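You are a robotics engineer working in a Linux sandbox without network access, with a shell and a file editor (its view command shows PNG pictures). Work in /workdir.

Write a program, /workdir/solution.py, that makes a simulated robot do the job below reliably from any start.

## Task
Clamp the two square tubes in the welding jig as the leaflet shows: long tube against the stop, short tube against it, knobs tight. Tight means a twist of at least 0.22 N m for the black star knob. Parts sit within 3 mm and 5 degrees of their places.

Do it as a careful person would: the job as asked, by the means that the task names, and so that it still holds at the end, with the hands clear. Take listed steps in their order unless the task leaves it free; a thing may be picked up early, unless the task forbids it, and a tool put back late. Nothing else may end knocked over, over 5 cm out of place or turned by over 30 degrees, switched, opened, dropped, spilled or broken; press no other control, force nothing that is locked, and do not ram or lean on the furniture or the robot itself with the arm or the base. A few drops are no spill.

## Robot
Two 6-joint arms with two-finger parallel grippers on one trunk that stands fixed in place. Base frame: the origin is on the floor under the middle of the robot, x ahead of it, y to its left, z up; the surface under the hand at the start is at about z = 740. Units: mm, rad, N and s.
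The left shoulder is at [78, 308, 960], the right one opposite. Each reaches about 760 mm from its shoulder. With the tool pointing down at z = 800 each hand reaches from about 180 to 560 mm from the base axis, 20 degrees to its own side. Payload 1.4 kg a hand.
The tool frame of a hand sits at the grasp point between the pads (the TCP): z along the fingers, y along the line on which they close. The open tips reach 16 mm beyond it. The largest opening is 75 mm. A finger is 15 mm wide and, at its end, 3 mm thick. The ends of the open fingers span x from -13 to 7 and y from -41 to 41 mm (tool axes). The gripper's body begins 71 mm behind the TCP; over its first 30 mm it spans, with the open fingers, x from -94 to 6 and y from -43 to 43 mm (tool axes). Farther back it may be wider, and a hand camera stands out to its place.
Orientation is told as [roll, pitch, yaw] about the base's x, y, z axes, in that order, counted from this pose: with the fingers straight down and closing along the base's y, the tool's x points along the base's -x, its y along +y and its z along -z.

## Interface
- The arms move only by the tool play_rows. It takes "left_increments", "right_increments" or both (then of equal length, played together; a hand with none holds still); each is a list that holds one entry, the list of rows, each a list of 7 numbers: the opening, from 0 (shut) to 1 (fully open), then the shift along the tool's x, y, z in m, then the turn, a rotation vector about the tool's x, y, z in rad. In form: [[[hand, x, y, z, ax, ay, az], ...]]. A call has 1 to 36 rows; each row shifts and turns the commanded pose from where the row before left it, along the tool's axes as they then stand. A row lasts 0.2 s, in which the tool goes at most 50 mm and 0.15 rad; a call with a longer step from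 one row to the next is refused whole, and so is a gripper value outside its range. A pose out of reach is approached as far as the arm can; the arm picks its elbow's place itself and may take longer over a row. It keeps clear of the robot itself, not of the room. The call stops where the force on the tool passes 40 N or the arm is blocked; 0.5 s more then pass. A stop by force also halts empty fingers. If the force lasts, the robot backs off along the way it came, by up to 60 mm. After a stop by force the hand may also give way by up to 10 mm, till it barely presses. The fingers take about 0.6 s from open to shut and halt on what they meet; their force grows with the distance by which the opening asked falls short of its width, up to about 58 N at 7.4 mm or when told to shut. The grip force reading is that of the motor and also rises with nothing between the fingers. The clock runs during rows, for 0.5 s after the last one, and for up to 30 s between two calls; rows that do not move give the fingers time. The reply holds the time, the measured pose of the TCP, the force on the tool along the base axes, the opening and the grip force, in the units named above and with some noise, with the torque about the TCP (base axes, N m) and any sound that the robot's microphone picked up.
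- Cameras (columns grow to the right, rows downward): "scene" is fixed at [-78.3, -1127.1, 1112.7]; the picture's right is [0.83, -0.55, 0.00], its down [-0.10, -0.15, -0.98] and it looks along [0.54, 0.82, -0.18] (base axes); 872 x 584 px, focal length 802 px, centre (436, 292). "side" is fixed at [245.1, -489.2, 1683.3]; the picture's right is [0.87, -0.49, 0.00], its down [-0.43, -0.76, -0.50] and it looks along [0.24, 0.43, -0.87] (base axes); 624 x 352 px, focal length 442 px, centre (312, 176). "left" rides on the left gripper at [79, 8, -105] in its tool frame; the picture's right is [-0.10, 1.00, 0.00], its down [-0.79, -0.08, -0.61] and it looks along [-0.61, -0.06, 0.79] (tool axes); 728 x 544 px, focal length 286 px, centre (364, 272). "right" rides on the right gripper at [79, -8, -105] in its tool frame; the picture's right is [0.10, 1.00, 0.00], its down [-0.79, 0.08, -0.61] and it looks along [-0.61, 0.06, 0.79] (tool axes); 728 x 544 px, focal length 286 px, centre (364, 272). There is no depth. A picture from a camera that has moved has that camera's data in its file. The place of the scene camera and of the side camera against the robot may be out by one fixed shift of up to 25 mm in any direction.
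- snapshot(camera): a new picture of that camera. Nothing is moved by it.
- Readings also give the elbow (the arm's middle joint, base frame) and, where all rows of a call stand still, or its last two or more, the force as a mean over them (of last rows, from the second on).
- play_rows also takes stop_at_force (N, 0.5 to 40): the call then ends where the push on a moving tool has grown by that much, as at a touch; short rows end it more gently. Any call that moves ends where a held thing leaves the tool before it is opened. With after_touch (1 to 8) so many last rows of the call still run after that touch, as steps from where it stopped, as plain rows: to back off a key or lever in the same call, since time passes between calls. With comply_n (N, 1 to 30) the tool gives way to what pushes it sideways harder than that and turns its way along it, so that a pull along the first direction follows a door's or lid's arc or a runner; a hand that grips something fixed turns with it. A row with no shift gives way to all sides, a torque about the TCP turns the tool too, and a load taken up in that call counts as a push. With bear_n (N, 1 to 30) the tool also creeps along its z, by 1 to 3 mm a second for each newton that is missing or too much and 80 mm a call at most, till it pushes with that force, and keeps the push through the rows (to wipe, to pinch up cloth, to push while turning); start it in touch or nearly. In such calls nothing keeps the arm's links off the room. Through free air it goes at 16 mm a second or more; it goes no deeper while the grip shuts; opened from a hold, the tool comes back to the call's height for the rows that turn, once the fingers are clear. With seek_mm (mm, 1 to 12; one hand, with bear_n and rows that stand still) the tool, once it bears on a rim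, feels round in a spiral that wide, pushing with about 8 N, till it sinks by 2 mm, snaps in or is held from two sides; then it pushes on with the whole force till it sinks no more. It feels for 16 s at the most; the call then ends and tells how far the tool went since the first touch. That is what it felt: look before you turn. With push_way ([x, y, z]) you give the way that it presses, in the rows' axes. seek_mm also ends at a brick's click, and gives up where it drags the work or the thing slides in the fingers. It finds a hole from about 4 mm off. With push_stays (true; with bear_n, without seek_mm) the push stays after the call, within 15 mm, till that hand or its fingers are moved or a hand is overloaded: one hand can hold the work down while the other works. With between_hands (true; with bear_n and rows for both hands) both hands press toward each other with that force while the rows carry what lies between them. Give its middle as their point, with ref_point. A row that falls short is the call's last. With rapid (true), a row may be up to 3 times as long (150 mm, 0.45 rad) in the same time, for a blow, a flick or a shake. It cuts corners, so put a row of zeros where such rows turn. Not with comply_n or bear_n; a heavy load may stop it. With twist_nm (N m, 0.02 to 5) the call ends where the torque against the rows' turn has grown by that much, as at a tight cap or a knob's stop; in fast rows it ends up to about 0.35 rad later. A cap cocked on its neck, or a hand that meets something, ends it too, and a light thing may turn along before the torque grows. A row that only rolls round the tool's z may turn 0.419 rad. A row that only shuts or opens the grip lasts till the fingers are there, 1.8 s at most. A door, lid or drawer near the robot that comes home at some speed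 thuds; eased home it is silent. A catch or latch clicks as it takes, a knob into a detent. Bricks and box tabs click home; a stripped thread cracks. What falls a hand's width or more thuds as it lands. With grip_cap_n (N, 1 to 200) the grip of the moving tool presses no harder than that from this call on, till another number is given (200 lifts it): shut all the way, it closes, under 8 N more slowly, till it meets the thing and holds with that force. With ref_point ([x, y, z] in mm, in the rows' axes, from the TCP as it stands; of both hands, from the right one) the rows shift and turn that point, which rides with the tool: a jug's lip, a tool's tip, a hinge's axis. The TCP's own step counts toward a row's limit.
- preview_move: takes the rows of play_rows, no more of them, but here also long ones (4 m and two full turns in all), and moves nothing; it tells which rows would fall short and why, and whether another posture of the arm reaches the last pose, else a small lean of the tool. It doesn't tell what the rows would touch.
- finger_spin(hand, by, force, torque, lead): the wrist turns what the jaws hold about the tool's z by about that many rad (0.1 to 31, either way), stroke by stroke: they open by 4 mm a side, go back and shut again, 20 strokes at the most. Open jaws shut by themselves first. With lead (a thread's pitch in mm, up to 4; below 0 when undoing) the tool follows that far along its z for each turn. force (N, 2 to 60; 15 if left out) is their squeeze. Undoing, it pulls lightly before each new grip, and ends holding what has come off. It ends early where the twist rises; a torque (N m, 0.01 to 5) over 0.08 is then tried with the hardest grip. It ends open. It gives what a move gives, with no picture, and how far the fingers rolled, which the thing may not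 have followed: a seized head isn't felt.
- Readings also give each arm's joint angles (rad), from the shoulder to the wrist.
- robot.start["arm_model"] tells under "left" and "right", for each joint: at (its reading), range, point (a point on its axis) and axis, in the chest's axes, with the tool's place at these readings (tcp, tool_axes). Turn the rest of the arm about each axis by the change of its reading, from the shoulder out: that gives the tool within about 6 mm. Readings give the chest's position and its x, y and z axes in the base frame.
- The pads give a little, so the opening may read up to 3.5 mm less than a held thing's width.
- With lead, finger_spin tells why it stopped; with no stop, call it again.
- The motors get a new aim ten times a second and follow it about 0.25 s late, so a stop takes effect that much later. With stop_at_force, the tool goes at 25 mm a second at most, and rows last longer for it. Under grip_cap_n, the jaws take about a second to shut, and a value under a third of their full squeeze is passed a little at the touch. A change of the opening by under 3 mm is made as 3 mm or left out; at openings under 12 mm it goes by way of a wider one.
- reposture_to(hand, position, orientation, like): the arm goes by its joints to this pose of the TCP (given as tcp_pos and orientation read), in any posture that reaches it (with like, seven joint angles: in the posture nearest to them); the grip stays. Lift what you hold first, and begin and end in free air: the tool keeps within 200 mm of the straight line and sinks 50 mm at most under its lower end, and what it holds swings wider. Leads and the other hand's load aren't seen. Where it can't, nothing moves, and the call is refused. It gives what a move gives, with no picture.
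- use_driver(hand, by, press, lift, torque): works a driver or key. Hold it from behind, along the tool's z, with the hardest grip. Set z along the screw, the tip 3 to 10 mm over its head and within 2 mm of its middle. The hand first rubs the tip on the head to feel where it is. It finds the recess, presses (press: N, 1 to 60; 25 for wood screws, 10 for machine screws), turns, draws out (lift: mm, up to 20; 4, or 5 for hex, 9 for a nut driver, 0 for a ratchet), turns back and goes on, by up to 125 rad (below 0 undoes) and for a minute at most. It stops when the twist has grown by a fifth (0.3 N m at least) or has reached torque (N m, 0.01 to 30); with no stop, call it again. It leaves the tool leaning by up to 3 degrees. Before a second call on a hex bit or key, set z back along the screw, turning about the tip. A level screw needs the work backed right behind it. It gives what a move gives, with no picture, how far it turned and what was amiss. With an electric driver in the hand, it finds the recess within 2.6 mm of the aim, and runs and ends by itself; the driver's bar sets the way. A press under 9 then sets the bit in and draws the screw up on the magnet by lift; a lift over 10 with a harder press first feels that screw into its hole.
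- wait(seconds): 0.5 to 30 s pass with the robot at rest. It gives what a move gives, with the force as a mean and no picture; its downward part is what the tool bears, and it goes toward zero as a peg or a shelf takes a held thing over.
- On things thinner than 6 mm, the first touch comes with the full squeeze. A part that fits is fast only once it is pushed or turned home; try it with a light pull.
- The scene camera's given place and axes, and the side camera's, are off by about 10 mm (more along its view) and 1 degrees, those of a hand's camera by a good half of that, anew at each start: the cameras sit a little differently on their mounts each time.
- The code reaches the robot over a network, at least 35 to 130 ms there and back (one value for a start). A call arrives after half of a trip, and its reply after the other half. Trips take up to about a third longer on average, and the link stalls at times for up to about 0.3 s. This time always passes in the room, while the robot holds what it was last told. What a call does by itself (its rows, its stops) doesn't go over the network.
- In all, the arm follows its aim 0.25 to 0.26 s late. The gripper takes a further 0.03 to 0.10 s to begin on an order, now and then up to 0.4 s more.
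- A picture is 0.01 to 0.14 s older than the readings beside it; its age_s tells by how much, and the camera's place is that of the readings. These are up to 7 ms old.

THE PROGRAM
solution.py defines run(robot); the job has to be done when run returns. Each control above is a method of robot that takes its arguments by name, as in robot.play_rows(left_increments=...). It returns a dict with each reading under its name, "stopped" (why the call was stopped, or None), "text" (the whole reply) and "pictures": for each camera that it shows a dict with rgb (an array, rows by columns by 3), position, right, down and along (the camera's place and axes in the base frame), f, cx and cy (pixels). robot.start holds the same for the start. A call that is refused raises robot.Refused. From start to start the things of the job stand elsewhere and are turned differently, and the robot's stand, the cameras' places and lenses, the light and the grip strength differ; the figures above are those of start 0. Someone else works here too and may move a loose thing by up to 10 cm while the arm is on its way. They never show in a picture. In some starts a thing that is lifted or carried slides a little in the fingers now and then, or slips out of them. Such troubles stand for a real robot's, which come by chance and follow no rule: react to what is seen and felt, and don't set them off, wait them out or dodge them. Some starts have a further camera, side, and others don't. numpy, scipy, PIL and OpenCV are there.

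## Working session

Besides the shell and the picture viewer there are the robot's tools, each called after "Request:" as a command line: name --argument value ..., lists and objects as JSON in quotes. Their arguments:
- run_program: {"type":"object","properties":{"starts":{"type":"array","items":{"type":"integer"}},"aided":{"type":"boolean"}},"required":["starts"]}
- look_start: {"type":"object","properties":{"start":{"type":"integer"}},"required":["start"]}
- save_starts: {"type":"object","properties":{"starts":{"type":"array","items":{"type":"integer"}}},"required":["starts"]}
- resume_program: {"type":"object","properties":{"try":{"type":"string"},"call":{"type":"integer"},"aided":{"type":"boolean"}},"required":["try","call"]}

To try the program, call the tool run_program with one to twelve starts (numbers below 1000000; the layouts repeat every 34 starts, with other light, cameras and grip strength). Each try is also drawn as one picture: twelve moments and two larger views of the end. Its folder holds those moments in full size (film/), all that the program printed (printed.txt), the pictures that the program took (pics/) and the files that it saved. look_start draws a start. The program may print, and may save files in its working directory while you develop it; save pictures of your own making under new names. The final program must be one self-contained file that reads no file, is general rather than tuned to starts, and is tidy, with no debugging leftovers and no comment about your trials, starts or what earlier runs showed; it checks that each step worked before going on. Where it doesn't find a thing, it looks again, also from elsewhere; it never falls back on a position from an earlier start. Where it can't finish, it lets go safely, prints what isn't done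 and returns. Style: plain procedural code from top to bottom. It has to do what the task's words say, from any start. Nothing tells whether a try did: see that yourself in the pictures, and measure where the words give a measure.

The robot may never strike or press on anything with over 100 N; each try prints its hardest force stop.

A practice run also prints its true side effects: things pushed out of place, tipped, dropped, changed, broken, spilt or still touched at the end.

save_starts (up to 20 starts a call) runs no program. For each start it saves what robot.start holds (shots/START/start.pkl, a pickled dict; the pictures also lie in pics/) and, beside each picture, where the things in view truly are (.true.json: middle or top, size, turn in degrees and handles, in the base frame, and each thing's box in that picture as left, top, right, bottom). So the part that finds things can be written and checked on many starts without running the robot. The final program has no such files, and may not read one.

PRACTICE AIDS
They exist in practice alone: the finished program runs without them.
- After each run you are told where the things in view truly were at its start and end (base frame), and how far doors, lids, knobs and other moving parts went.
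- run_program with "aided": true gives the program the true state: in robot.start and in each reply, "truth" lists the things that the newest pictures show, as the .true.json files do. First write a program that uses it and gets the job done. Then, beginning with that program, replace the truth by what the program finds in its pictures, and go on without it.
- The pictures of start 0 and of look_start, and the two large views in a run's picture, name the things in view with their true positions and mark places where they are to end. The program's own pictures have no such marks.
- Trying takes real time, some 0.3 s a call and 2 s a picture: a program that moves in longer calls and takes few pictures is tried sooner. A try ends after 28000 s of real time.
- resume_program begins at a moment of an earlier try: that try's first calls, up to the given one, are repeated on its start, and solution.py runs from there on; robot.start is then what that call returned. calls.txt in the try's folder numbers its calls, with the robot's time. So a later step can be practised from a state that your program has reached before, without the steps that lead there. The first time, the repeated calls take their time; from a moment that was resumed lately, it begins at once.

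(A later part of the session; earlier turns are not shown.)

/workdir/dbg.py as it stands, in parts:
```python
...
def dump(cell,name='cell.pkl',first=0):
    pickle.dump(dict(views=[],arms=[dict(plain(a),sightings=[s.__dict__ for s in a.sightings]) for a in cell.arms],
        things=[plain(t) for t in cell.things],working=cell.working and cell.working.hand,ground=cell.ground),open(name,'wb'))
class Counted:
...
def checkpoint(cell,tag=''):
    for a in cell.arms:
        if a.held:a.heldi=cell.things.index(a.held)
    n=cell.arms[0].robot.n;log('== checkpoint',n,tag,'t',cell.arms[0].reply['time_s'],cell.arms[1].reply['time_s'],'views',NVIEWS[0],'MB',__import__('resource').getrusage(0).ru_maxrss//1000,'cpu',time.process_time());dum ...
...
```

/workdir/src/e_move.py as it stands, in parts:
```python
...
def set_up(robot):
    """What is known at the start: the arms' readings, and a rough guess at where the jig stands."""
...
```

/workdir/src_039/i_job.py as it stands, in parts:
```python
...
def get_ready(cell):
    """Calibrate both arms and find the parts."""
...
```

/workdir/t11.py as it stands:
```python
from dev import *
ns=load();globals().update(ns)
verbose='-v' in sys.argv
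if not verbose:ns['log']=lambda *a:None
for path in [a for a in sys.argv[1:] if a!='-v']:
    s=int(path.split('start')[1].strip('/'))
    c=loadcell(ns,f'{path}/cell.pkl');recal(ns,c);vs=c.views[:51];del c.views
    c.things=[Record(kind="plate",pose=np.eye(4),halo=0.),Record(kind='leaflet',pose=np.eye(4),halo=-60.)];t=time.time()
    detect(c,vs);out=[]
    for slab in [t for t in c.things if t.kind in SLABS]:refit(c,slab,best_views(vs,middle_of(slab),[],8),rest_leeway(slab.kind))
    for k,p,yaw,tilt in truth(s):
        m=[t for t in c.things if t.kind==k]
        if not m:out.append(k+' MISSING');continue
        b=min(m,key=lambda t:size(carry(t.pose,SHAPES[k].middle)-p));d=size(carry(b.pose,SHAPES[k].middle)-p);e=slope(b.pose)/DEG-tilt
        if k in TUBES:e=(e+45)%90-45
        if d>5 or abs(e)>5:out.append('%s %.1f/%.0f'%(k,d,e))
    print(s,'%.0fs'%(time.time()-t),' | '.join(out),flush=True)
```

```bash
cd /workdir && cat src/d_calib.py src/f_find.py
```

```text
# ---------------------------------------------------------------- the plate as each arm's gauge

def flatten(view, z, low, high, step):
    """The picture as seen from straight above at one level, and where it is valid."""
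    grid = np.meshgrid(np.arange(low[0], high[0], step), np.arange(low[1], high[1], step), [z], indexing="ij")
    pixels, depth = project(view, np.stack(grid, -1)[:, :, 0])
    pixels = np.where(depth[..., None] > 20, pixels, -10).astype(np.float32)
    valid = cv2.remap(view.clear.astype(np.uint8), pixels[..., 0], pixels[..., 1], cv2.INTER_NEAREST) > 0
    return sample(view.image, pixels), valid


def disc(radius, reach):
    offsets = np.arange(-reach, reach + 1)
    inside = np.clip(radius + 0.5 - np.hypot(*np.meshgrid(offsets, offsets)), 0, 1)
    return (inside / inside.sum()).astype(np.float32)


def find_plate(view, middle, reach):
    """The plate's pose from its grid of dark holes, searched within reach of a place."""
    step, low = 2.0, middle[:2] - reach - 140
    flat, valid = flatten(view, middle[2], low, middle[:2] + reach + 140, step)
    grey = np.log(flat.max(2) + 8)
    angles = np.arange(12) * PI / 6
    around = np.stack([np.roll(cv2.blur(grey, (2, 2)), (round(7 * np.cos(a)), round(7 * np.sin(a))), (0, 1))
                       for a in angles])
    darker = np.sort(around, axis=0)[2] - cv2.filter2D(grey, -1, disc(2.5, 3))
    holes = np.clip(darker / 0.4, 0, 1) * cv2.erode(valid.astype(np.uint8), np.ones((9, 9)))
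    holes = cv2.blur(cv2.dilate(holes.astype(np.float32), np.ones((2, 2))), (3, 3))
    rows, columns = holes.shape
    found = []
    for angle, scale in itertools.product(np.arange(-90, 90, 3) * DEG, (0.9, 0.95, 1, 1.05, 1.1)):
        spots = 70 + np.round(HOLES @ turn(Z, angle).T * scale / step).astype(int)
        votes = sum(holes[i:rows - 140 + i, j:columns - 140 + j] for i, j, _ in spots)
        peak = np.unravel_index(votes.argmax(), votes.shape)
        found.append((votes.max(), angle, scale, np.r_[low + step * (np.array(peak) + 70), middle[2]]))
    eye, plate = view.camera[:3, 3], SHAPES["plate"]
    guesses = [frame(middle)] + [spun(Z, angle, eye + (place - eye) / scale)
                                 for _, angle, scale, place in sorted(found, key=lambda entry: -entry[0])[:4]]
    best = best_of(fit_pose([view], plate, guess, leeway(20, 6), (), (4, 4, 3, 3, 2, 2, 1), 0) for guess in guesses)
    best = best_of(fit_pose([view], plate, best.pose @ spun(Z, half, hole), leeway(5, 2), (), (2, 1), 0)
                   for half in (0, PI) for hole in HOLES)
    return fit_pose([view], plate, best.pose, leeway(5, 2), slack=0)


def sight_plate(arm, view, fit):
    """Keep a view of the plate as evidence of the arm's flaws."""
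    weight = fit.weight @ np.linalg.inv(np.eye(6) + np.linalg.inv(leeway(0.3, 0.08)) @ fit.weight)
    values, vectors = np.linalg.eigh((weight + weight.T) / 2)
    arm.sightings.append(Record(joints=view.joints, sense=view.sense, camera=inverse(fit.pose) @ view.camera,
                                gauge=np.sqrt(np.maximum(values, 0))[:, None] * vectors.T))


def calibrate(arm):
    """Fit the arm's flaws to all its sightings of the plate."""
    joints, senses, cameras, gauges = (np.array([getattr(sighting, name) for sighting in arm.sightings])
                                       for name in ("joints", "sense", "camera", "gauge"))
    plates, pivot = np.linalg.inv(cameras), SHAPES["plate"].middle

    def misfits(scaled):
        flaws = USUAL_FLAWS + scaled * FLAW_SPREADS
        seen = true_tool(arm, joints, senses, flaws) @ camera_mount(arm.hand, flaws) @ plates
        changes = np.c_[seen[:, :3, :3] @ pivot + seen[:, :3, 3] - pivot, rotation_vector(seen[:, :3, :3])]
        errors = np.einsum("nij,nj->ni", gauges, changes)
        return np.r_[(errors / (1 + (errors ** 2).sum(1, keepdims=True) / 20) ** 0.4).ravel(), scaled]

    best = least_squares(misfits, (arm.flaws - USUAL_FLAWS) / FLAW_SPREADS, method="lm", max_nfev=600)
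    arm.flaws = USUAL_FLAWS + best.x * FLAW_SPREADS
    arm.misfit = float(np.sqrt(np.mean(best.fun[:-len(best.x)] ** 2)))  #DBG


def make_view(arm, picture):
    """A picture with the true pose of its camera."""
    reported = frame(picture["position"], orthonormal([picture[name] for name in ("right", "down", "along")]))
    joints = refined(arm.hand, arm.joints, reported @ inverse(camera_mount(arm.hand)))
    tool = true_tool(arm, joints, arm.sense)
    view = Record(image=picture["rgb"], focal=picture["f"], centre=np.array([picture["cx"], picture["cy"]]) - 0.5,
                  camera=tool @ camera_mount(arm.hand, arm.flaws), tool=tool, joints=joints, sense=arm.sense,
                  hand=hand_solids(arm.width), held=[], arm=arm)
    covered = np.zeros(view.image.shape[:2], np.uint8)
    for body in view.hand:
        pixels = project(view, carry(tool, body.corners))[0]
        cv2.fillConvexPoly(covered, cv2.convexHull(np.clip(pixels, -2e3, 2e3).round().astype(np.int32)), 1)
    view.clear = cv2.dilate(covered, np.ones((15, 15))) == 0
    keep(view)  #DBG
    return view


# ---------------------------------------------------------------- finding the things

# For each kind: weights of log red, green and blue that set it off from the wood, the size
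# of its patch from above, and the levels at which that patch is looked for.
LOOKS = {"board": (None, (280, 240), (-8,)), "rack": (None, (240, 160), (-8,)),
         "bridge": ((2, -4, 2), (144, 22), (4, 28)), "long tube": ((-3, 0, 3), (200, 25), (-10, 4)),
         "short tube": ((-3, 0, 3), (120, 25), (-10, 4)), "cradle": ((-0.8, 0, 0.8), (22, 22), (-14, 2)),
         "stop": ((1.4, 0, -1.4), (18, 18), (-14, 8)), "knob": ((-1.1, -0.7, 0.6), (26, 26), (-14, -4, 12))}
STOCK = {"board": 1, "rack": 1, "bridge": 1, "cradle": 4, "stop": 1, "long tube": 1, "short tube": 1, "knob": 2}
SLABS, TUBES, PINNED = ("board", "rack"), ("long tube", "short tube"), ("cradle", "stop")
SUPPORTS, ROUND = ("plate",) + SLABS, ("stop", "knob")
WORK_LOW, WORK_HIGH = np.array([-290.0, -580.0]), np.array([330.0, 580.0])

# The ways a thing can lie on a level, as turns from upright in degrees.
RESTS = {"board": [(X, 0)], "rack": [(X, 0)], "long tube": [(X, 0)], "short tube": [(X, 0)],
         "bridge": [(X, 0), (Y, 90), (Y, 180)],
         "cradle": [(X, 0), (X, 52), (X, 90), (Y, 90), (X, 180)],
         "stop": [(X, 0), (X, 90), (X, 180)],
         "knob": [(X, 0), (X, 68), (X, 90), (X, 180)]}


def top_view(views, z, low, high, step):
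    """The median colour over the views at each place of a level, and where enough views tell it."""
    places = np.stack(np.meshgrid(np.arange(low[0], high[0], step), np.arange(low[1], high[1], step), [z],
                                  indexing="ij"), -1)[:, :, 0].astype(np.float32)
    layers, counts = [], 0
    for view in views:
        flat, valid = flatten(view, z, low, high, step)
        distance = np.linalg.norm(places - view.camera[:3, 3].astype(np.float32), axis=-1)
        valid &= distance < min(500, 2.1 * (view.camera[2, 3] - z))
        layers.append(np.where(valid[..., None], flat, 255).astype(np.uint8))
        counts = counts + valid
    ordered = np.sort(layers, axis=0)
    middle = [np.take_along_axis(ordered, np.maximum(rank, 0)[None, ..., None], 0)[0]
              for rank in ((counts - 1) // 2, counts // 2)]
    return np.mean(middle, axis=0).astype(np.uint8), counts >= 2


def patch_kernel(patch, angle, step, border):
    """A filter for the mean within a rectangle, less the mean in a border around it if it has one."""
    reach = int((np.hypot(*patch) / 2 + 2 * border) / step)
    offsets = np.stack(np.meshgrid(*[np.arange(-reach, reach + 1) * step] * 2, indexing="ij"), -1)
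    outside = (np.abs(offsets @ turn(Z, angle)[:2, :2]) - np.array(patch) / 2).max(-1)
    inner, outer = outside < 0, (outside > border) & (outside < 2 * border)
    return (inner / inner.sum() - 0.7 * outer / max(outer.sum(), 1)).astype(np.float32)


def rims(colours):
    """A picture whose sum over a patch counts the patch's rim where it is lighter than the outside."""
    slopes = np.array(np.gradient(cv2.GaussianBlur(np.log(colours[..., 1] + np.float32(12)), (0, 0), 1.2)))
    slopes /= np.hypot(*slopes) + 0.06
    return -np.gradient(slopes[0], axis=0) - np.gradient(slopes[1], axis=1)


def roughness(colours):
    """How much each place looks like a spot or a corner, not like a plain face or a straight edge."""
    logs = cv2.GaussianBlur(np.log(colours + np.float32(12)), (0, 0), 0.7)
    return np.sqrt(np.abs(sum(cv2.cornerMinEigenVal(logs[..., k], 5) for k in range(3))))


def corners_of(thing):
    return carry(thing.pose, SHAPES[thing.kind].corners)


def middle_of(thing):
    return carry(thing.pose, SHAPES[thing.kind].middle)


def clear_of(things, valid, low, step):
    """The valid places of a top view that lie clear of the things."""
    taken = np.uint8(~valid)
    for thing in things:
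        cells = ((corners_of(thing)[:, :2] - low) / step).round().astype(np.int32)
        cv2.fillConvexPoly(taken, cv2.convexHull(cells[:, ::-1]), 1)
    return cv2.dilate(taken, np.ones((7, 7))) == 0


def likely_places(cell, kind, top_views, low, step):
    """Places and headings where a patch of the kind's colour lies, the clearest first.

    A knob at the bench's edge is as dark as the floor behind it, so rough spots count as well.
    """
    weights, patch, levels = LOOKS[kind]
    parts = [thing for thing in cell.things if thing.kind not in SUPPORTS and kind not in SLABS]
    responses, angles = [], np.arange(0, PI, 2 * DEG) if max(patch) > 50 else [0.0]
    for z in levels:
        colours, valid = top_views(z)
        if kind in SLABS:
            tint, border = 20 * rims(colours), 0
        else:
            contrast = np.log((colours + np.float32(12)) / (cv2.medianBlur(colours, 41) + np.float32(12)))
            tint, border = np.log1p(np.maximum(contrast @ np.float32(weights), 0)), 10
        if kind in TUBES:
            glaring_wood = (colours[..., 0] > 240) & (colours[..., 2] < 228)
            tint *= ~glaring_wood
        if kind == "knob":
            tint = np.maximum(tint, 3 * roughness(colours) * clear_of(cell.things, valid, low, step))
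        tint *= clear_of(parts, valid, low, step)
        responses.append([cv2.filter2D(tint, -1, patch_kernel(patch, angle, step, border)) for angle in angles])
    responses = np.max(responses, axis=0)
    response = cv2.GaussianBlur(responses.max(0), (0, 0), 1)
    rows, columns = np.nonzero((response == cv2.dilate(response, np.ones((9, 9)))) & (response > 0.12))
    order = np.argsort(-response[rows, columns])
    return [(low + step * np.array([i, j]), angles[responses[:, i, j].argmax()])
            for i, j in zip(rows[order], columns[order])]


def distance_from(thing, place):
    """How far a place lies outside the thing's footprint; below zero within it."""
    outline = cv2.convexHull(corners_of(thing)[:, :2].astype(np.float32))
    return -cv2.pointPolygonTest(outline, (float(place[0]), float(place[1])), True)


def top_of(support):
    return carry(support.pose, SLAB * Z * (support.kind in SLABS))[2]


def resting_axes(kind, angle):
    """The ways in which a thing can lie on a level, and whether its own z then stands plumb."""
    for axis, degrees in RESTS[kind]:
        if max(LOOKS[kind][1]) > 50:
            headings = angle + np.array([-3, 0, 3]) * DEG - PI / 2 * (kind == "bridge")
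            headings = np.r_[headings, headings + PI] if degrees == 90 else headings
        elif degrees % 180 == 0:
            headings = {"cradle": np.arange(0, 180, 12), "stop": [0], "knob": [0, 15, 30, 45]}[kind] * np.array(DEG)
        else:
            headings = np.arange(0, 360, 15) * DEG
        for axes in spins(2, headings) @ turn(axis, degrees * DEG):
            yield axes, degrees % 180 == 0


def set_on(kind, axes, place, level):
    """The pose of a thing with its middle over a place and its lowest corner on a level."""
    model = SHAPES[kind]
    return frame([*(place[:2] - (axes @ model.middle)[:2]), level - (model.corners @ axes[2]).min()], axes)


def resting_poses(cell, kind, place, angle):
    """The poses in which a thing could lie, stick in a hole or lean on an edge at about this place."""
    radius = SHAPES[kind].radius
    supports = [(thing, distance_from(thing, place)) for thing in cell.things
                if thing.kind in SUPPORTS and kind not in SLABS]
    tops = [top_of(thing) for thing, distance in supports if distance < 8]
    levels = tops + [BENCH] * all(distance > -8 for _, distance in supports)
    hinges = []
    for support, distance in supports:
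        if abs(distance) < radius and kind not in PINNED:
            outward = max((sign * support.pose[:3, axis] for axis in (0, 1) for sign in (-1, 1)),
                          key=lambda way: place @ way[:2] - (corners_of(support) @ way).max())
            hinges.append(np.cross(Z, outward))
    poses = []
    for axes, level in resting_axes(kind, angle):
        poses += [set_on(kind, axes, place, z) for z in levels]
        if level and kind in PINNED and axes[2, 2] > 0:
            poses += [frame([*place, z], axes) for z in tops]
        for hinge, lean in itertools.product(hinges * level, np.array([6, 10, 14, 19, 25]) * DEG):
            poses.append(set_on(kind, turn(hinge, lean) @ axes, place, BENCH))
            if kind in TUBES:
                poses.append(set_on(kind, turn(np.sign(hinge @ axes[:, 1]) * axes[:, 1], lean) @ axes, place, BENCH))
    return poses


def edge_field(view, middle, radius):
    """Around a place in a picture, the clarity of edges as vectors at twice their angle."""
    pixel, depth = project(view, middle)
    scale = view.focal / depth
    half = int(min(1.6 * radius * scale, 700)) + 12
    corner = np.round(pixel) - half
    crop = cv2.warpAffine(view.image, np.c_[np.eye(2), -corner], (2 * half, 2 * half), borderMode=cv2.BORDER_REPLICATE)
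    roots = cv2.GaussianBlur(np.sqrt(crop + np.float32(50)), (0, 0), 0.7)
    across, down = (cv2.Sobel(roots, -1, *order, scale=0.25) for order in ((1, 0), (0, 1)))
    energy = (across ** 2 + down ** 2).mean(2)
    field = np.dstack([(across ** 2 - down ** 2).mean(2), 2 * (across * down).mean(2)]) / (energy[..., None] + 0.4)
    return cv2.GaussianBlur(field, (0, 0), 1.1 * scale), corner


def search(views, model, poses, reach, others):
    """The poses, each shifted on the level to where the edges suit it best, the best first."""
    steps = np.arange(-reach, reach + 1, 2.0)
    shifts = np.stack(np.meshgrid(steps, steps, [0]), -1).reshape(-1, 3)
    fields = [edge_field(view, carry(poses[0], model.middle), model.radius + 2 * reach) for view in views]
    ranked = []
    for pose in poses:
        total, count = np.zeros(len(shifts)), 0
        for view, (field, corner) in zip(views, fields):
            edges = visible_edges(view, model, pose, others)
            edges = edges[::len(edges) // 70 + 1]
            if len(edges):
                points = carry(pose, edges[:, :3])
                along = unit(project(view, points + 0.1 * edges[:, 3:6] @ pose[:3, :3].T)[0] - project(view, points)[0])
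                wanted = np.c_[along[:, 1] ** 2 - along[:, 0] ** 2, -2 * along[:, 0] * along[:, 1]]
                total += (sample(field, project(view, points + shifts[:, None])[0] - corner) * wanted).sum((1, 2))
                count += len(edges)
        ranked.append((total.max() / (count + 30), shifted(pose, shifts[total.argmax()])))
    return [pose for _, pose in sorted(ranked, key=lambda entry: -entry[0])]


def best_views(views, place, others, count):
    """The views that show a place largest, and from different sides."""
    probes = place + np.array([[0, 0, 0], [12, 0, 0], [-12, 0, 0], [0, 12, 0], [0, -12, 0]])
    left = [view for view in views if in_sight(view, probes, others).sum() >= 4]
    chosen = []
    while left and len(chosen) < count:
        sights = np.array([view.camera[:3, 3] - place for view in left])
        novelty = np.min([np.linalg.norm(unit(sights) - other, axis=1) for other in
                          [-Z] + [unit(view.camera[:3, 3] - place) for view in chosen]], axis=0)
        detail = np.abs(sights[:, 2]) ** 0.5 / np.sum(sights ** 2, axis=1)
        chosen.append(left.pop(np.argmax(np.minimum(novelty + 0.1, 0.7) * detail)))
    return chosen


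def tint_of(views, kind, pose, others):
    """How much more of the kind's colour the views show on a pose than around it."""
    model, weights = SHAPES[kind], np.array(LOOKS[kind][0])
    inner = carry(pose, model.core)
    ring = circle(max(LOOKS[kind][1]) / 2 + 22, inner[:, 2].min(), carry(pose, model.middle))
    differences = [0.0]
    for view in views:
        on, off = (points[in_sight(view, points, others)] for points in (inner, ring))
        if len(on) and len(off):
            on, off = (np.log(sample(view.image, project(view, points)[0][None])[0] + 12) @ weights
                       for points in (on, off))
            differences.append(np.mean(on) - np.percentile(off, 30))
    return float(np.median(differences[1:] or differences))


def rest_leeway(kind):
    return leeway((6, 6, 0.7), (0.3, 0.3, 4)) if kind in SLABS else leeway((4, 4, 2), (5, 5, 10))


def gap_under(cell, points):
    """How far the lowest of the points lies above the bench, the plate or the slab under it."""
    levels = np.full(len(points), BENCH)
    for support in cell.things:
        if support.kind in SUPPORTS:
            offsets = np.abs(carry(inverse(support.pose), points)) - SHAPES[support.kind].corners.max(0)
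            levels[offsets[:, :2].max(1) < 0] = top_of(support)
    return (points[:, 2] - levels).min()


def grounded(cell, kind, pose):
    """The pose raised or lowered by the little that it takes to rest on a level or in a hole."""
    gap = gap_under(cell, carry(pose, SHAPES[kind].edges[:, :3]))
    if kind in PINNED and slope(pose) < 0.8 and gap < 0:
        gap = gap_under(cell, pose[None, :3, 3])
    return shifted(pose, -gap * Z) if abs(gap) < 7 and kind not in SLABS else pose


def jostled(cell, views, model, guesses):
    """Poses that suit the edges better than the guesses, for a thing that is propped up in some odd way."""
    extents = np.ptp(model.corners, axis=0)
    swings = np.minimum(25 / np.sqrt(extents @ extents - extents ** 2), 0.35)
    for spread in (1, 1, 0.6, 0.3):
        draws = cell.random.normal(size=(120, 4)) * spread * np.r_[8, swings]
        tried = [shifted(guess @ nudged(np.eye(4), np.r_[0, 0, 0, draw[1:]], model.middle), draw[0] * Z)
                 for guess, draw in zip(itertools.cycle(guesses), draws)]
        guesses = search(views, model, guesses + tried, 10, cell.things)[:8]
    return guesses


def least_score(kind):
    """How well a fit has to suit the edges. A knob's dark star shows few of them against a dark ground."""
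    return 0.7 if kind in TUBES else 0.54 if kind == "knob" else 0.64


def identify(cell, views, kind, place, angle, odd):
    """The thing of this kind that lies at about a place, or None where the views don't bear it out."""
    model, large = SHAPES[kind], max(LOOKS[kind][1]) > 50

    def fitted(guesses):
        return [fit_pose(chosen, model, guess, rest_leeway(kind), cell.things, (3, 2, 2, 1.5, 1, 1))
                for guess in guesses]

    for _ in range(2):
        chosen = best_views(views, np.r_[place, 25], [], 8 if large else 5)
        if len(chosen) < 2:
            return None
        guesses = search(chosen, model, resting_poses(cell, kind, place, angle), 16, cell.things)[:8]
        fit = best_of(fitted(jostled(cell, chosen, model, guesses) if odd else guesses))
        if large:
            fit = best_of([fit, *fitted(search(chosen, model, [fit.pose], 24, cell.things))])
        tint = 1.0 if kind in SLABS else tint_of(chosen, kind, fit.pose, cell.things)
        log("   cand", kind, odd, place, "score", fit.score, fit.count, "tint", tint, carry(fit.pose, model.middle), slope(fit.pose) / DEG)  #DBG
        pose = grounded(cell, kind, fit.pose)
        plausible = kind in SLABS or tint > 0.15 and gap_under(cell, carry(pose, model.core)) > -2
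        if plausible and fit.count > 130 and fit.score > least_score(kind) - 0.05 * odd:
            return Record(kind=kind, pose=pose, halo=-1.0 if kind in SLABS else 1.5, placed=False)
        if fit.score < 0.4 or tint < 0.15:
            break
        place = carry(fit.pose, model.middle)[:2]
    return None


def detect(cell, views, low=WORK_LOW, high=WORK_HIGH):
    """Add the things that are still missing, as far as these views show them: first those that lie flat."""
    step = 2.5
    top_views = functools.lru_cache(lambda z: top_view(views, z, low, high, step))

    def is_free(kind, place):
        return all(distance_from(thing, place) > (15 if thing.kind == "leaflet" else 2) for thing in cell.things
                   if thing.kind not in SUPPORTS or kind in SLABS)

    for odd, kind in itertools.product((False, True), STOCK):
        tries = 2 if odd else 20 if kind == "knob" else 8
        for place, angle in likely_places(cell, kind, top_views, low, step) if missing(cell, kind) else []:
            if missing(cell, kind) and tries and is_free(kind, place):
                thing = identify(cell, views, kind, place, angle, odd)
                if thing and is_free(kind, middle_of(thing)):
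                    cell.things.append(thing)
                else:
                    tries -= 1


def missing(cell, kind):
    return STOCK[kind] - sum(thing.kind == kind for thing in cell.things)
```

```bash
cd /workdir && python3 - <<'EOF'
import re
s=open('solution.py').read()
print(len(re.findall(r'\n{4,}',s)),[m.start() for m in re.finditer(r'[^\n]\n\n?(def |class |# ---)',s) if not s[:m.start()+1].split('\n')[-1].startswith(('@','# '))][:10],max(map(len,s.split('\n'))),s[-50:].encode())
print([l for l in s.split('\n') if '#' in l and not l.startswith('# ---')])
EOF
printf "runs/031_start107 runs/031_start108 runs/036_start110 runs/038_start150 runs/036_start119 runs/038_start125 runs/039_start132 runs/039_start133 runs/039_start135 runs/039_start130" | xargs -n 5 -P 2 env OMP_NUM_THREADS=1 python3 t11.py
```

```text
0 [61652] 120 b', ".join(kind for kind, _ in steps_undone(cell)))\n'
['    # Within the outline a sharp edge shows, a marking unless it is seen edge-on, and a soft edge never.', '# Points well within each part, at which its colour is read.', '# Sections of a finger: z, x of its far edge, and its thickness.', '# How an arm differs from its readings: base (6), joint zeros (5), sag (4), play (6), camera (6).', '# For each kind: weights of log red, green and blue that set it off from the wood, the size', '# of its patch from above, and the levels at which that patch is looked for.', '# The ways a thing can lie on a level, as turns from upright in degrees.', '# Where a kind can be pinched: the point between the pads, the axis they close along, the width', '# there, and the drawback of that grip.', '# How far the fingertips may reach past that point, with the drawback.', '# How far short of its place a tube is laid down, to be pushed along from there.',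 '# How far above its place a thing first meets the jig.']
125 21s 
107 22s 
132 22s 
108 23s 
133 21s 
110 22s 
135 20s 
150 21s knob 5.1/-0
130 21s 
119 20s 
```

```bash
cd /workdir && python3 - <<'EOF'
s=open('solution.py').read()
print(repr(s[61560:61760]))
EOF
cat build.py
```

```text
'issing(cell, kind):\n    return STOCK[kind] - sum(thing.kind == kind for thing in cell.things)\n# ---------------------------------------------------------------- choosing grips\n\n# Where a kind can be p'
import sys,glob
extra=sys.argv[1] if len(sys.argv)>1 else None
final=extra=='final'
text=''.join(open(f).read() for f in sorted(glob.glob('/workdir/src/*.py')))
if final:
    text=''.join(l for l in text.splitlines(True) if not l.rstrip().endswith('#DBG'))
else:
    text+='\n'+open('/workdir/dbg.py').read()
    if extra:text+='\n'+open(extra).read()
open('/workdir/solution.py','w').write(text.rstrip()+'\n')
compile(text,'solution.py','exec');print(len(text.splitlines()),'lines')
```

```bash
cd /workdir && printf '\n\n' >> src/f_find.py && python3 build.py final && python3 - <<'EOF'
import re
s=open('solution.py').read()
print(len(re.findall(r'\n{4,}',s)),[m.start() for m in re.finditer(r'[^\n]\n\n?(def |class |# ---)',s) if not s[:m.start()+1].split('\n')[-1].startswith(('@','# '))][:10])
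EOF
cp solution.py final_v1.py; md5sum solution.py; rm -f runs/026_*/views.pkl runs/028_*/views.pkl
```

```text
2094 lines
0 []
abdf56091195ca8a6d3525adbee96705  solution.py
```

Request:
run_program --starts '[200,201,202,203,204,205,206,207,208,209]'

```text
start 200: the program ran to its end; ended at 1274 s after 607 calls; force stops 0; side effects: none; picture: runs/043_start200/film.png
truly, at the start (base frame, mm): fixture plate middle [440.0, 80.0, 781.0], turned -90.0 degrees; blue tube cradle middle [390.0, 483.0, 760.0], turned -116.0 degrees; blue tube cradle middle [312.0, 449.0, 757.0], turned 23.0 degrees; blue tube cradle middle [420.0, 380.0, 762.0], turned -90.0 degrees; blue tube cradle middle [420.0, 300.0, 762.0], turned -90.0 degrees; orange end stop middle [500.0, 340.0, 767.0], turned -90.0 degrees; long square tube middle [581.0, -211.0, 766.0], turned -24.0 degrees; short square tube middle [454.0, -219.0, 770.0], turned -90.0 degrees; red clamp bridge middle [389.0, -219.0, 778.0], turned -90.0 degrees; black star knob middle [293.0, -152.0, 772.0], turned -89.0 degrees; black star knob middle [293.0, -396.0, 754.0], turned 10.0 degrees; tube board middle [409.0, -219.0, 749.0], turned -90.0 degrees; locator rack middle [420.0, 340.0, 749.0], turned -90.0 degrees; leaflet middle [781.0, 126.0, 873.0], turned -95.0 degrees
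truly, at the end (base frame, mm): fixture plate middle [440.0, 80.0, 781.0], turned -90.0 degrees; blue tube cradle middle [490.0, 130.0, 770.0], turned 90.0 degrees; blue tube cradle middle [390.0, 80.0, 770.0], turned -180.0 degrees; blue tube cradle middle [490.0, 30.0, 770.0], turned 90.0 degrees; blue tube cradle middle [440.0, 80.0, 770.0], turned 0.0 degrees; orange end stop middle [490.0, 181.0, 775.0], turned -87.0 degrees; long square tube middle [491.0, 69.0, 786.0], turned 90.0 degrees; short square tube middle [418.0, 81.0, 786.0], turned -180.0 degrees; red clamp bridge middle [416.0, 80.0, 786.0], turned -90.0 degrees; black star knob middle [415.0, 125.0, 821.0], turned -46.0 degrees; black star knob middle [415.0, 35.0, 821.0], turned 176.0 degrees; locator rack middle [420.0, 340.0, 749.0], turned -90.0 degrees; tube board middle [409.0, -219.0, 749.0], turned -90.0 degrees
Trying again: the cradle is no longer where it was
Trying again: the long tube is caught beside its place

start 201: the program ran to its end; ended at 1197 s after 547 calls; force stops 0; side effects: none; picture: runs/043_start201/film.png
truly, at the start (base frame, mm): fixture plate middle [440.0, 30.0, 781.0], turned -90.0 degrees; blue tube cradle middle [270.0, 355.0, 760.0], turned 173.0 degrees; blue tube cradle middle [414.0, 421.0, 760.0], turned -128.0 degrees; blue tube cradle middle [420.0, 330.0, 762.0], turned -90.0 degrees; blue tube cradle middle [420.0, 250.0, 762.0], turned -90.0 degrees; orange end stop middle [500.0, 290.0, 767.0], turned -90.0 degrees; long square tube middle [520.0, -265.0, 770.0], turned -90.0 degrees; short square tube middle [455.0, -265.0, 770.0], turned -90.0 degrees; red clamp bridge middle [377.0, -278.0, 778.0], turned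 128.0 degrees; black star knob middle [229.0, -237.0, 754.0], turned 175.0 degrees; black star knob middle [233.0, -315.0, 757.0], turned 81.0 degrees; tube board middle [410.0, -265.0, 749.0], turned -90.0 degrees; locator rack middle [420.0, 290.0, 749.0], turned -90.0 degrees
truly, at the end (base frame, mm): fixture plate middle [440.0, 30.0, 781.0], turned -90.0 degrees; blue tube cradle middle [390.0, 30.0, 770.0], turned 0.0 degrees; blue tube cradle middle [440.0, 30.0, 770.0], turned 0.0 degrees; blue tube cradle middle [490.0, 80.0, 770.0], turned 90.0 degrees; blue tube cradle middle [490.0, -20.0, 770.0], turned -90.0 degrees; orange end stop middle [490.0, 131.0, 775.0], turned -100.0 degrees; long square tube middle [491.0, 19.0, 786.0], turned -90.0 degrees; short square tube middle [418.0, 31.0, 786.0], turned -180.0 degrees; red clamp bridge middle [415.0, 31.0, 786.0], turned -90.0 degrees; black star knob middle [415.0, 75.0, 821.0], turned 89.0 degrees; black star knob middle [415.0, -15.0, 821.0], turned 58.0 degrees; locator rack middle [420.0, 290.0, 749.0], turned -90.0 degrees; tube board middle [410.0, -265.0, 749.0], turned -90.0 degrees
Trying again: the cradle slipped out of the fingers

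start 202: the program ran to its end; ended at 1175 s after 528 calls; force stops 0; side effects: none; picture: runs/043_start202/film.png
truly, at the start (base frame, mm): fixture plate middle [390.0, 180.0, 781.0], turned -90.0 degrees; blue tube cradle middle [398.0, 608.0, 760.0], turned -122.0 degrees; blue tube cradle middle [205.0, 498.0, 760.0], turned 103.0 degrees; blue tube cradle middle [370.0, 480.0, 762.0], turned -90.0 degrees; blue tube cradle middle [370.0, 400.0, 762.0], turned -90.0 degrees; orange end stop middle [576.0, 499.0, 765.0], turned 54.0 degrees; long square tube middle [533.0, -115.0, 752.0], turned -88.0 degrees; short square tube middle [405.0, -115.0, 770.0], turned -90.0 degrees; red clamp bridge middle [340.0, -115.0, 778.0], turned -90.0 degrees; black star knob middle [197.0, -68.0, 754.0], turned -72.0 degrees; black star knob middle [185.0, -137.0, 754.0], turned 81.0 degrees; tube board middle [360.0, -115.0, 749.0], turned -90.0 degrees; locator rack middle [370.0, 440.0, 749.0], turned -90.0 degrees
truly, at the end (base frame, mm): fixture plate middle [390.0, 180.0, 781.0], turned -90.0 degrees; blue tube cradle middle [440.0, 230.0, 770.0], turned 90.0 degrees; blue tube cradle middle [340.0, 180.0, 770.0], turned -1.0 degrees; blue tube cradle middle [440.0, 130.0, 770.0], turned 90.0 degrees; blue tube cradle middle [390.0, 180.0, 770.0], turned 180.0 degrees; orange end stop middle [440.0, 280.0, 775.0], turned -25.0 degrees; long square tube middle [441.0, 169.0, 786.0], turned -90.0 degrees; short square tube middle [368.0, 180.0, 786.0], turned -1.0 degrees; red clamp bridge middle [366.0, 180.0, 786.0], turned -90.0 degrees; black star knob middle [365.0, 225.0, 821.0], turned -170.0 degrees; black star knob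 middle [365.0, 135.0, 821.0], turned -78.0 degrees; locator rack middle [370.0, 440.0, 749.0], turned -90.0 degrees
Trying again: the long tube is no longer where it was

start 203: the program ran to its end; ended at 1302 s after 637 calls; force stops 0; side effects: none; picture: runs/043_start203/film.png
truly, at the start (base frame, mm): fixture plate middle [440.0, -20.0, 781.0], turned -90.0 degrees; blue tube cradle middle [448.0, 391.0, 760.0], turned 48.0 degrees; blue tube cradle middle [316.0, 412.0, 760.0], turned 159.0 degrees; blue tube cradle middle [420.0, 280.0, 762.0], turned -90.0 degrees; blue tube cradle middle [420.0, 200.0, 762.0], turned -90.0 degrees; orange end stop middle [596.0, 277.0, 765.0], turned -152.0 degrees; long square tube middle [546.0, -285.0, 769.0], turned -55.0 degrees; short square tube middle [446.0, -303.0, 770.0], turned -87.0 degrees; red clamp bridge middle [381.0, -307.0, 778.0], turned -87.0 degrees; black star knob middle [326.0, -238.0, 772.0], turned -147.0 degrees; black star knob middle [331.0, -400.0, 772.0], turned -115.0 degrees; tube board middle [401.0, -306.0, 749.0], turned -87.0 degrees; locator rack middle [420.0, 240.0, 749.0], turned -90.0 degrees
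truly, at the end (base frame, mm): fixture plate middle [440.0, -20.0, 781.0], turned -90.0 degrees; blue tube cradle middle [490.0, 30.0, 770.0], turned -90.0 degrees; blue tube cradle middle [440.0, -20.0, 770.0], turned 180.0 degrees; blue tube cradle middle [390.0, -20.0, 770.0], turned 180.0 degrees; blue tube cradle middle [490.0, -70.0, 770.0], turned -90.0 degrees; orange end stop middle [490.0, 80.0, 775.0], turned 179.0 degrees; long square tube middle [491.0, -31.0, 786.0], turned 90.0 degrees; short square tube middle [418.0, -21.0, 786.0], turned 0.0 degrees; red clamp bridge middle [415.0, -21.0, 786.0], turned 90.0 degrees; black star knob middle [415.0, -65.0, 821.0], turned -76.0 degrees; black star knob middle [415.0, 25.0, 821.0], turned -92.0 degrees; tube board middle [401.0, -306.0, 749.0], turned -87.0 degrees; locator rack middle [420.0, 240.0, 749.0], turned -90.0 degrees
Trying again: the cradle slipped out of the fingers
Trying again: the bridge is no longer where it was
Trying again: the bridge slipped out of the fingers

start 204: the program ran to its end; ended at 1353 s after 643 calls; force stops 0; side effects: none; picture: runs/043_start204/film.png
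truly, at the start (base frame, mm): fixture plate middle [540.0, -20.0, 781.0], turned -90.0 degrees; blue tube cradle middle [446.0, 432.0, 760.0], turned 145.0 degrees; blue tube cradle middle [440.0, 200.0, 762.0], turned -90.0 degrees; blue tube cradle middle [520.0, 280.0, 762.0], turned -90.0 degrees; blue tube cradle middle [520.0, 200.0, 762.0], turned -90.0 degrees; orange end stop middle [754.0, 242.0, 765.0], turned -154.0 degrees; long square tube middle [714.0, -324.0, 752.0], turned 103.0 degrees; short square tube middle [559.0, -319.0, 770.0], turned -93.0 degrees; red clamp bridge middle [505.0, -282.0, 778.0], turned 81.0 degrees; black star knob middle [385.0, -284.0, 772.0], turned -124.0 degrees; black star knob middle [521.0, -415.0, 772.0], turned 81.0 degrees; locator rack middle [520.0, 240.0, 749.0], turned -90.0 degrees; tube board middle [514.0, -316.0, 749.0], turned -93.0 degrees
truly, at the end (base frame, mm): fixture plate middle [540.0, -20.0, 781.0], turned -90.0 degrees; blue tube cradle middle [590.0, 30.0, 770.0], turned 90.0 degrees; blue tube cradle middle [490.0, -20.0, 770.0], turned 0.0 degrees; blue tube cradle middle [540.0, -20.0, 770.0], turned -180.0 degrees; blue tube cradle middle [590.0, -70.0, 770.0], turned -90.0 degrees; orange end stop middle [590.0, 80.0, 775.0], turned 161.0 degrees; long square tube middle [591.0, -31.0, 786.0], turned 90.0 degrees; short square tube middle [518.0, -20.0, 786.0], turned -180.0 degrees; red clamp bridge middle [515.0, -19.0, 786.0], turned 90.0 degrees; black star knob middle [515.0, -65.0, 821.0], turned -55.0 degrees; black star knob middle [515.0, 25.0, 821.0], turned 73.0 degrees; tube board middle [512.0, -316.0, 749.0], turned -93.0 degrees; locator rack middle [519.0, 240.0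, 749.0], turned -90.0 degrees
Trying again: the long tube was not gripped as meant
Trying again: the long tube was not gripped as meant
Trying again: the long tube slipped out of the fingers
Trying again: the short tube slipped out of the fingers

start 205: the program ran to its end; ended at 1098 s after 515 calls; force stops 0; side effects: none; picture: runs/043_start205/film.png
truly, at the start (base frame, mm): fixture plate middle [490.0, 30.0, 781.0], turned -90.0 degrees; blue tube cradle middle [651.0, 358.0, 760.0], turned 101.0 degrees; blue tube cradle middle [367.0, 463.0, 760.0], turned -162.0 degrees; blue tube cradle middle [470.0, 330.0, 762.0], turned -90.0 degrees; blue tube cradle middle [470.0, 250.0, 762.0], turned -90.0 degrees; orange end stop middle [550.0, 290.0, 767.0], turned -90.0 degrees; long square tube middle [571.0, -286.0, 770.0], turned -97.0 degrees; short square tube middle [506.0, -278.0, 770.0], turned -97.0 degrees; red clamp bridge middle [442.0, -270.0, 778.0], turned -97.0 degrees; black star knob middle [313.0, -187.0, 754.0], turned 76.0 degrees; black star knob middle [357.0, -377.0, 772.0], turned 56.0 degrees; tube board middle [462.0, -273.0, 749.0], turned -97.0 degrees; locator rack middle [470.0, 290.0, 749.0], turned -90.0 degrees
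truly, at the end (base frame, mm): fixture plate middle [490.0, 30.0, 781.0], turned -90.0 degrees; blue tube cradle middle [540.0, -20.0, 770.0], turned 90.0 degrees; blue tube cradle middle [540.0, 80.0, 770.0], turned 90.0 degrees; blue tube cradle middle [440.0, 30.0, 770.0], turned 180.0 degrees; blue tube cradle middle [490.0, 30.0, 770.0], turned 0.0 degrees; orange end stop middle [540.0, 130.0, 775.0], turned -98.0 degrees; long square tube middle [540.0, 19.0, 786.0], turned -90.0 degrees; short square tube middle [468.0, 30.0, 786.0], turned -180.0 degrees; red clamp bridge middle [465.0, 29.0, 786.0], turned -90.0 degrees; black star knob middle [465.0, -15.0, 821.0], turned 100.0 degrees; black star knob middle [465.0, 75.0, 821.0], turned 27.0 degrees; locator rack middle [470.0, 290.0, 749.0], turned -90.0 degrees; tube board middle [462.0, -273.0, 749.0], turned -97.0 degrees

start 206: the program ran to its end; ended at 110 s after 77 calls; force stops 0; side effects: none; picture: runs/043_start206/film.png
truly, at the start (base frame, mm): fixture plate middle [540.0, 180.0, 781.0], turned -90.0 degrees; blue tube cradle middle [331.0, 266.0, 760.0], turned 180.0 degrees; blue tube cradle middle [350.0, 478.0, 760.0], turned -56.0 degrees; blue tube cradle middle [520.0, 480.0, 762.0], turned -90.0 degrees; blue tube cradle middle [520.0, 400.0, 762.0], turned -90.0 degrees; orange end stop middle [600.0, 440.0, 767.0], turned -90.0 degrees; long square tube middle [620.0, -115.0, 770.0], turned -90.0 degrees; short square tube middle [555.0, -115.0, 770.0], turned -90.0 degrees; red clamp bridge middle [496.0, -73.0, 778.0], turned 83.0 degrees; black star knob middle [335.0, -52.0, 754.0], turned 43.0 degrees; black star knob middle [397.0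, -194.0, 772.0], turned -80.0 degrees; locator rack middle [520.0, 440.0, 749.0], turned -90.0 degrees; tube board middle [510.0, -115.0, 749.0], turned -90.0 degrees
truly, at the end (base frame, mm): fixture plate middle [540.0, 180.0, 781.0], turned -90.0 degrees; blue tube cradle middle [331.0, 266.0, 760.0], turned 180.0 degrees; blue tube cradle middle [350.0, 478.0, 760.0], turned -56.0 degrees; blue tube cradle middle [520.0, 480.0, 762.0], turned -90.0 degrees; blue tube cradle middle [520.0, 400.0, 762.0], turned -90.0 degrees; orange end stop middle [600.0, 440.0, 767.0], turned -90.0 degrees; long square tube middle [620.0, -115.0, 770.0], turned -90.0 degrees; short square tube middle [555.0, -115.0, 770.0], turned -90.0 degrees; red clamp bridge middle [496.0, -73.0, 778.0], turned 83.0 degrees; black star knob middle [335.0, -52.0, 754.0], turned 43.0 degrees; black star knob middle [397.0, -194.0, 772.0], turned -80.0 degrees; locator rack middle [520.0, 440.0, 749.0], turned -90.0 degrees
Stopped: the jig's plate is not to be seen
Not done: cradle, cradle, cradle, cradle, stop, long tube, short tube, bridge, knob, knob

start 207: the program ran to its end; ended at 1267 s after 577 calls; force stops 0; side effects: none; picture: runs/043_start207/film.png
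truly, at the start (base frame, mm): fixture plate middle [440.0, 30.0, 781.0], turned -90.0 degrees; blue tube cradle middle [299.0, 417.0, 760.0], turned -158.0 degrees; blue tube cradle middle [256.0, -78.0, 760.0], turned 110.0 degrees; blue tube cradle middle [420.0, 330.0, 762.0], turned -90.0 degrees; blue tube cradle middle [420.0, 250.0, 762.0], turned -90.0 degrees; orange end stop middle [665.0, 302.0, 765.0], turned -33.0 degrees; long square tube middle [516.0, -261.0, 770.0], turned -92.0 degrees; short square tube middle [451.0, -259.0, 770.0], turned -92.0 degrees; red clamp bridge middle [386.0, -256.0, 778.0], turned -92.0 degrees; black star knob middle [240.0, -195.0, 757.0], turned 83.0 degrees; black star knob middle [314.0, -332.0, 772.0], turned -104.0 degrees; tube board middle [406.0, -257.0, 749.0], turned -92.0 degrees; locator rack middle [420.0, 290.0, 749.0], turned -90.0 degrees
truly, at the end (base frame, mm): fixture plate middle [440.0, 30.0, 781.0], turned -90.0 degrees; blue tube cradle middle [390.0, 30.0, 770.0], turned 0.0 degrees; blue tube cradle middle [490.0, 80.0, 770.0], turned 90.0 degrees; blue tube cradle middle [440.0, 30.0, 770.0], turned -180.0 degrees; blue tube cradle middle [490.0, -20.0, 770.0], turned -90.0 degrees; orange end stop middle [490.0, 130.0, 775.0], turned -107.0 degrees; long square tube middle [491.0, 19.0, 786.0], turned -90.0 degrees; short square tube middle [418.0, 31.0, 786.0], turned -180.0 degrees; red clamp bridge middle [415.0, 29.0, 786.0], turned -90.0 degrees; black star knob middle [415.0, -15.0, 821.0], turned 26.0 degrees; black star knob middle [415.0, 75.0, 821.0], turned 31.0 degrees; locator rack middle [420.0, 290.0, 749.0], turned -90.0 degrees; tube board middle [406.0, -257.0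, 749.0], turned -92.0 degrees
Trying again: the cradle is no longer where it was
Trying again: the knob slipped out of the fingers

start 208: the program ran to its end; ended at 1151 s after 551 calls; force stops 0; side effects: none; picture: runs/043_start208/film.png
truly, at the start (base frame, mm): fixture plate middle [490.0, 80.0, 781.0], turned -90.0 degrees; blue tube cradle middle [269.0, 280.0, 760.0], turned 166.0 degrees; blue tube cradle middle [357.0, 450.0, 757.0], turned 7.0 degrees; blue tube cradle middle [470.0, 380.0, 762.0], turned -90.0 degrees; blue tube cradle middle [470.0, 300.0, 762.0], turned -90.0 degrees; orange end stop middle [706.0, 337.0, 765.0], turned -2.0 degrees; long square tube middle [609.0, -234.0, 768.0], turned -119.0 degrees; short square tube middle [498.0, -239.0, 770.0], turned 94.0 degrees; red clamp bridge middle [440.0, -214.0, 778.0], turned -92.0 degrees; black star knob middle [349.0, -158.0, 772.0], turned 113.0 degrees; black star knob middle [396.0, -377.0, 757.0], turned 177.0 degrees; locator rack middle [470.0, 340.0, 749.0], turned -90.0 degrees; tube board middle [460.0, -215.0, 749.0], turned -92.0 degrees
truly, at the end (base frame, mm): fixture plate middle [490.0, 80.0, 781.0], turned -90.0 degrees; blue tube cradle middle [540.0, 130.0, 770.0], turned -89.0 degrees; blue tube cradle middle [540.0, 30.0, 770.0], turned -90.0 degrees; blue tube cradle middle [490.0, 80.0, 770.0], turned -180.0 degrees; blue tube cradle middle [440.0, 80.0, 770.0], turned 180.0 degrees; orange end stop middle [540.0, 180.0, 775.0], turned -63.0 degrees; long square tube middle [541.0, 68.0, 786.0], turned -90.0 degrees; short square tube middle [468.0, 80.0, 786.0], turned -1.0 degrees; red clamp bridge middle [466.0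, 81.0, 786.0], turned -90.0 degrees; black star knob middle [465.0, 125.0, 821.0], turned 119.0 degrees; black star knob middle [465.0, 35.0, 821.0], turned -23.0 degrees; locator rack middle [471.0, 340.0, 749.0], turned -90.0 degrees; tube board middle [460.0, -215.0, 749.0], turned -92.0 degrees

start 209: the program ran to its end; ended at 1135 s after 532 calls; force stops 0; side effects: none; picture: runs/043_start209/film.png
truly, at the start (base frame, mm): fixture plate middle [540.0, 130.0, 781.0], turned -90.0 degrees; blue tube cradle middle [453.0, 509.0, 751.0], turned -74.0 degrees; blue tube cradle middle [366.0, 500.0, 760.0], turned -130.0 degrees; blue tube cradle middle [520.0, 430.0, 762.0], turned -90.0 degrees; blue tube cradle middle [520.0, 350.0, 762.0], turned -90.0 degrees; orange end stop middle [687.0, 431.0, 751.0], turned 92.0 degrees; long square tube middle [682.0, -144.0, 764.0], turned 67.0 degrees; short square tube middle [559.0, -158.0, 770.0], turned -89.0 degrees; red clamp bridge middle [494.0, -158.0, 778.0], turned -89.0 degrees; black star knob middle [432.0, -56.0, 772.0], turned -48.0 degrees; black star knob middle [389.0, -191.0, 772.0], turned 11.0 degrees; tube board middle [514.0, -158.0, 749.0], turned -89.0 degrees; locator rack middle [520.0, 390.0, 749.0], turned -90.0 degrees
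truly, at the end (base frame, mm): fixture plate middle [540.0, 130.0, 781.0], turned -90.0 degrees; blue tube cradle middle [490.0, 130.0, 770.0], turned -180.0 degrees; blue tube cradle middle [590.0, 181.0, 770.0], turned -90.0 degrees; blue tube cradle middle [590.0, 80.0, 770.0], turned -90.0 degrees; blue tube cradle middle [540.0, 130.0, 770.0], turned -180.0 degrees; orange end stop middle [590.0, 231.0, 775.0], turned 17.0 degrees; long square tube middle [591.0, 119.0, 786.0], turned 90.0 degrees; short square tube middle [518.0, 130.0, 786.0], turned -180.0 degrees; red clamp bridge middle [515.0, 130.0, 786.0], turned -91.0 degrees; black star knob middle [515.0, 175.0, 821.0], turned -31.0 degrees; black star knob middle [515.0, 85.0, 821.0], turned 12.0 degrees; locator rack middle [520.0, 390.0, 749.0], turned -90.0 degrees
```

```bash
cd /workdir && ls runs/043_start206/pics | grep png | tr '\n' ' '; python3 - <<'EOF'
import cv2,glob,numpy as np
fs=[f for f in sorted(glob.glob('runs/043_start206/pics/*.png')) if '000' not in f]
fs=fs[-12:]
ims=[cv2.resize(cv2.imread(f),None,fx=.6,fy=.6,interpolation=cv2.INTER_AREA) for f in fs]
for i,f in zip(ims,fs):cv2.putText(i,f.split('/')[-1],(3,15),0,.5,(0,255,0),1)
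while len(ims)%4:ims.append(0*ims[0])
cv2.imwrite('o.png',np.vstack([np.hstack(ims[i:i+4]) for i in range(0,len(ims),4)]))
EOF
```

```text
000_left.png 000_right.png 000_scene.png 000_side.png 005_right.png 007_right.png 009_right.png 012_right.png 014_right.png 016_right.png 019_right.png 021_right.png 024_right.png 026_right.png 028_right.png 031_right.png 033_right.png 036_right.png 038_right.png 040_right.png 043_right.png 045_right.png 048_right.png 050_right.png 053_right.png 055_right.png 058_right.png 060_right.png 063_right.png 065_right.png 069_left.png 072_left.png 074_left.png 076_left.png 079_left.png 081_left.png 083_left.png 086_left.png 088_left.png 090_left.png 
```

View /workdir/o.png

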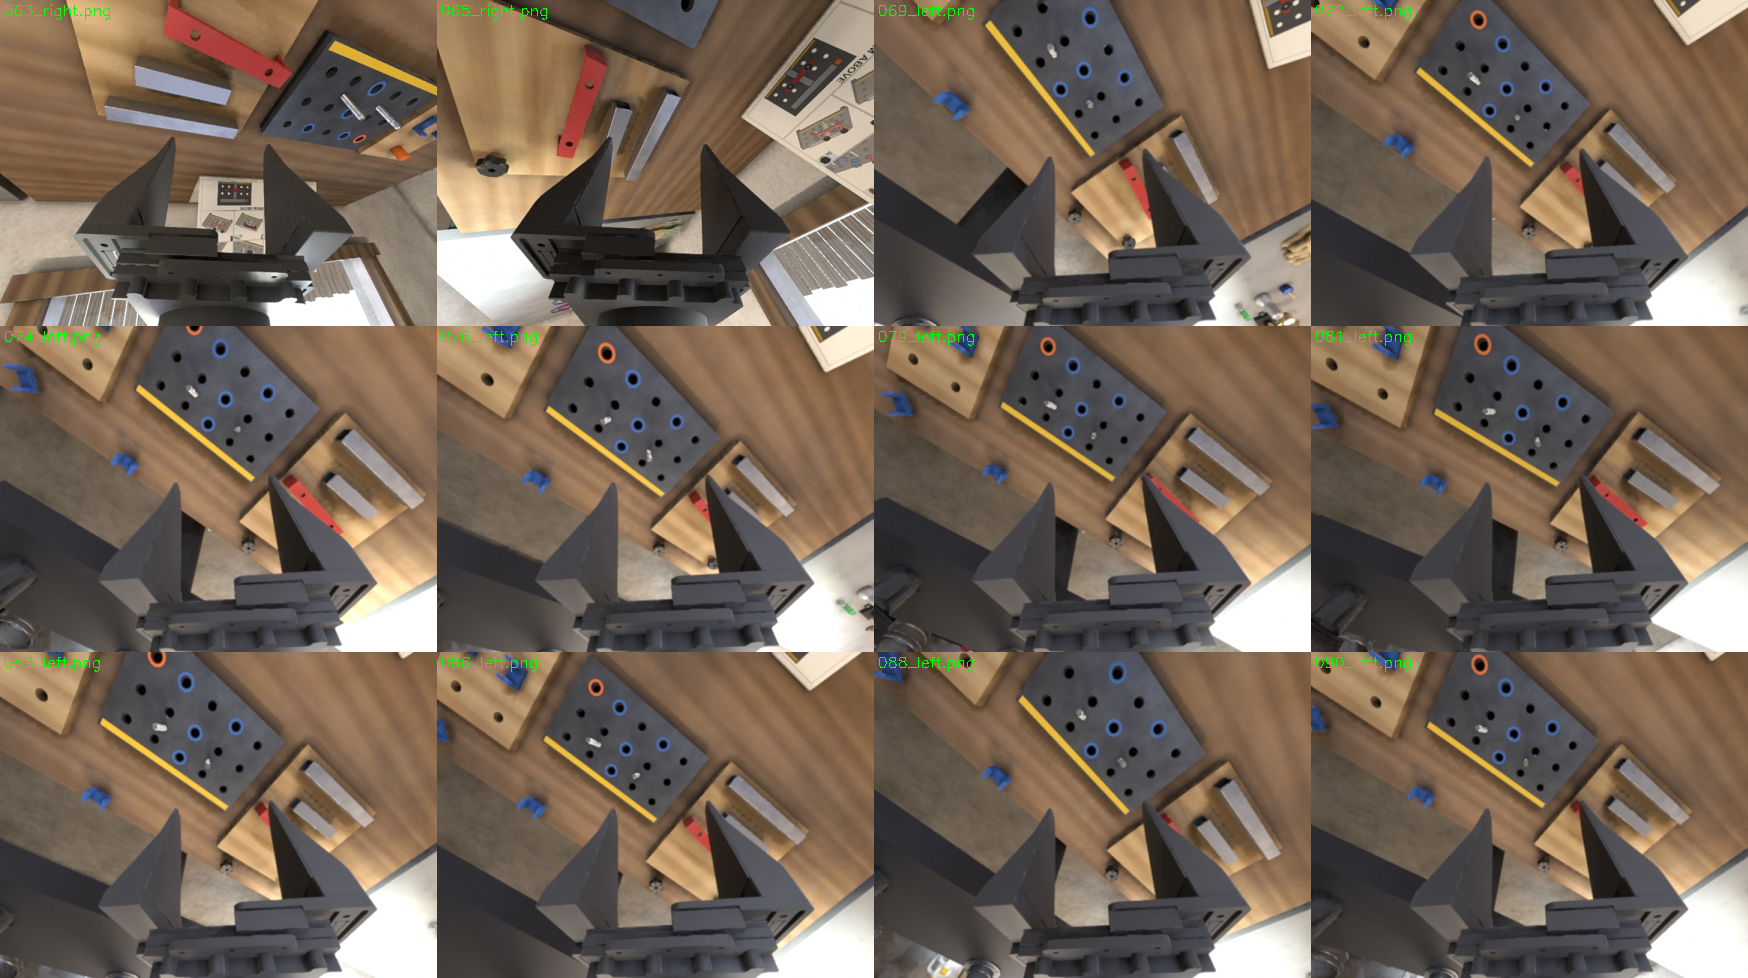

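```bash
cd /workdir && cat > x11.py <<'EOF'
def run(robot):
    robot=Counted(robot);cell=set_up(robot)
    try:
        get_ready(cell);checkpoint(cell,'ready')
    except Trouble as t:print('TROUBLE',t)
    finally:dump(cell)
EOF
python3 build.py x11.py
```

```text
2186 lines
```

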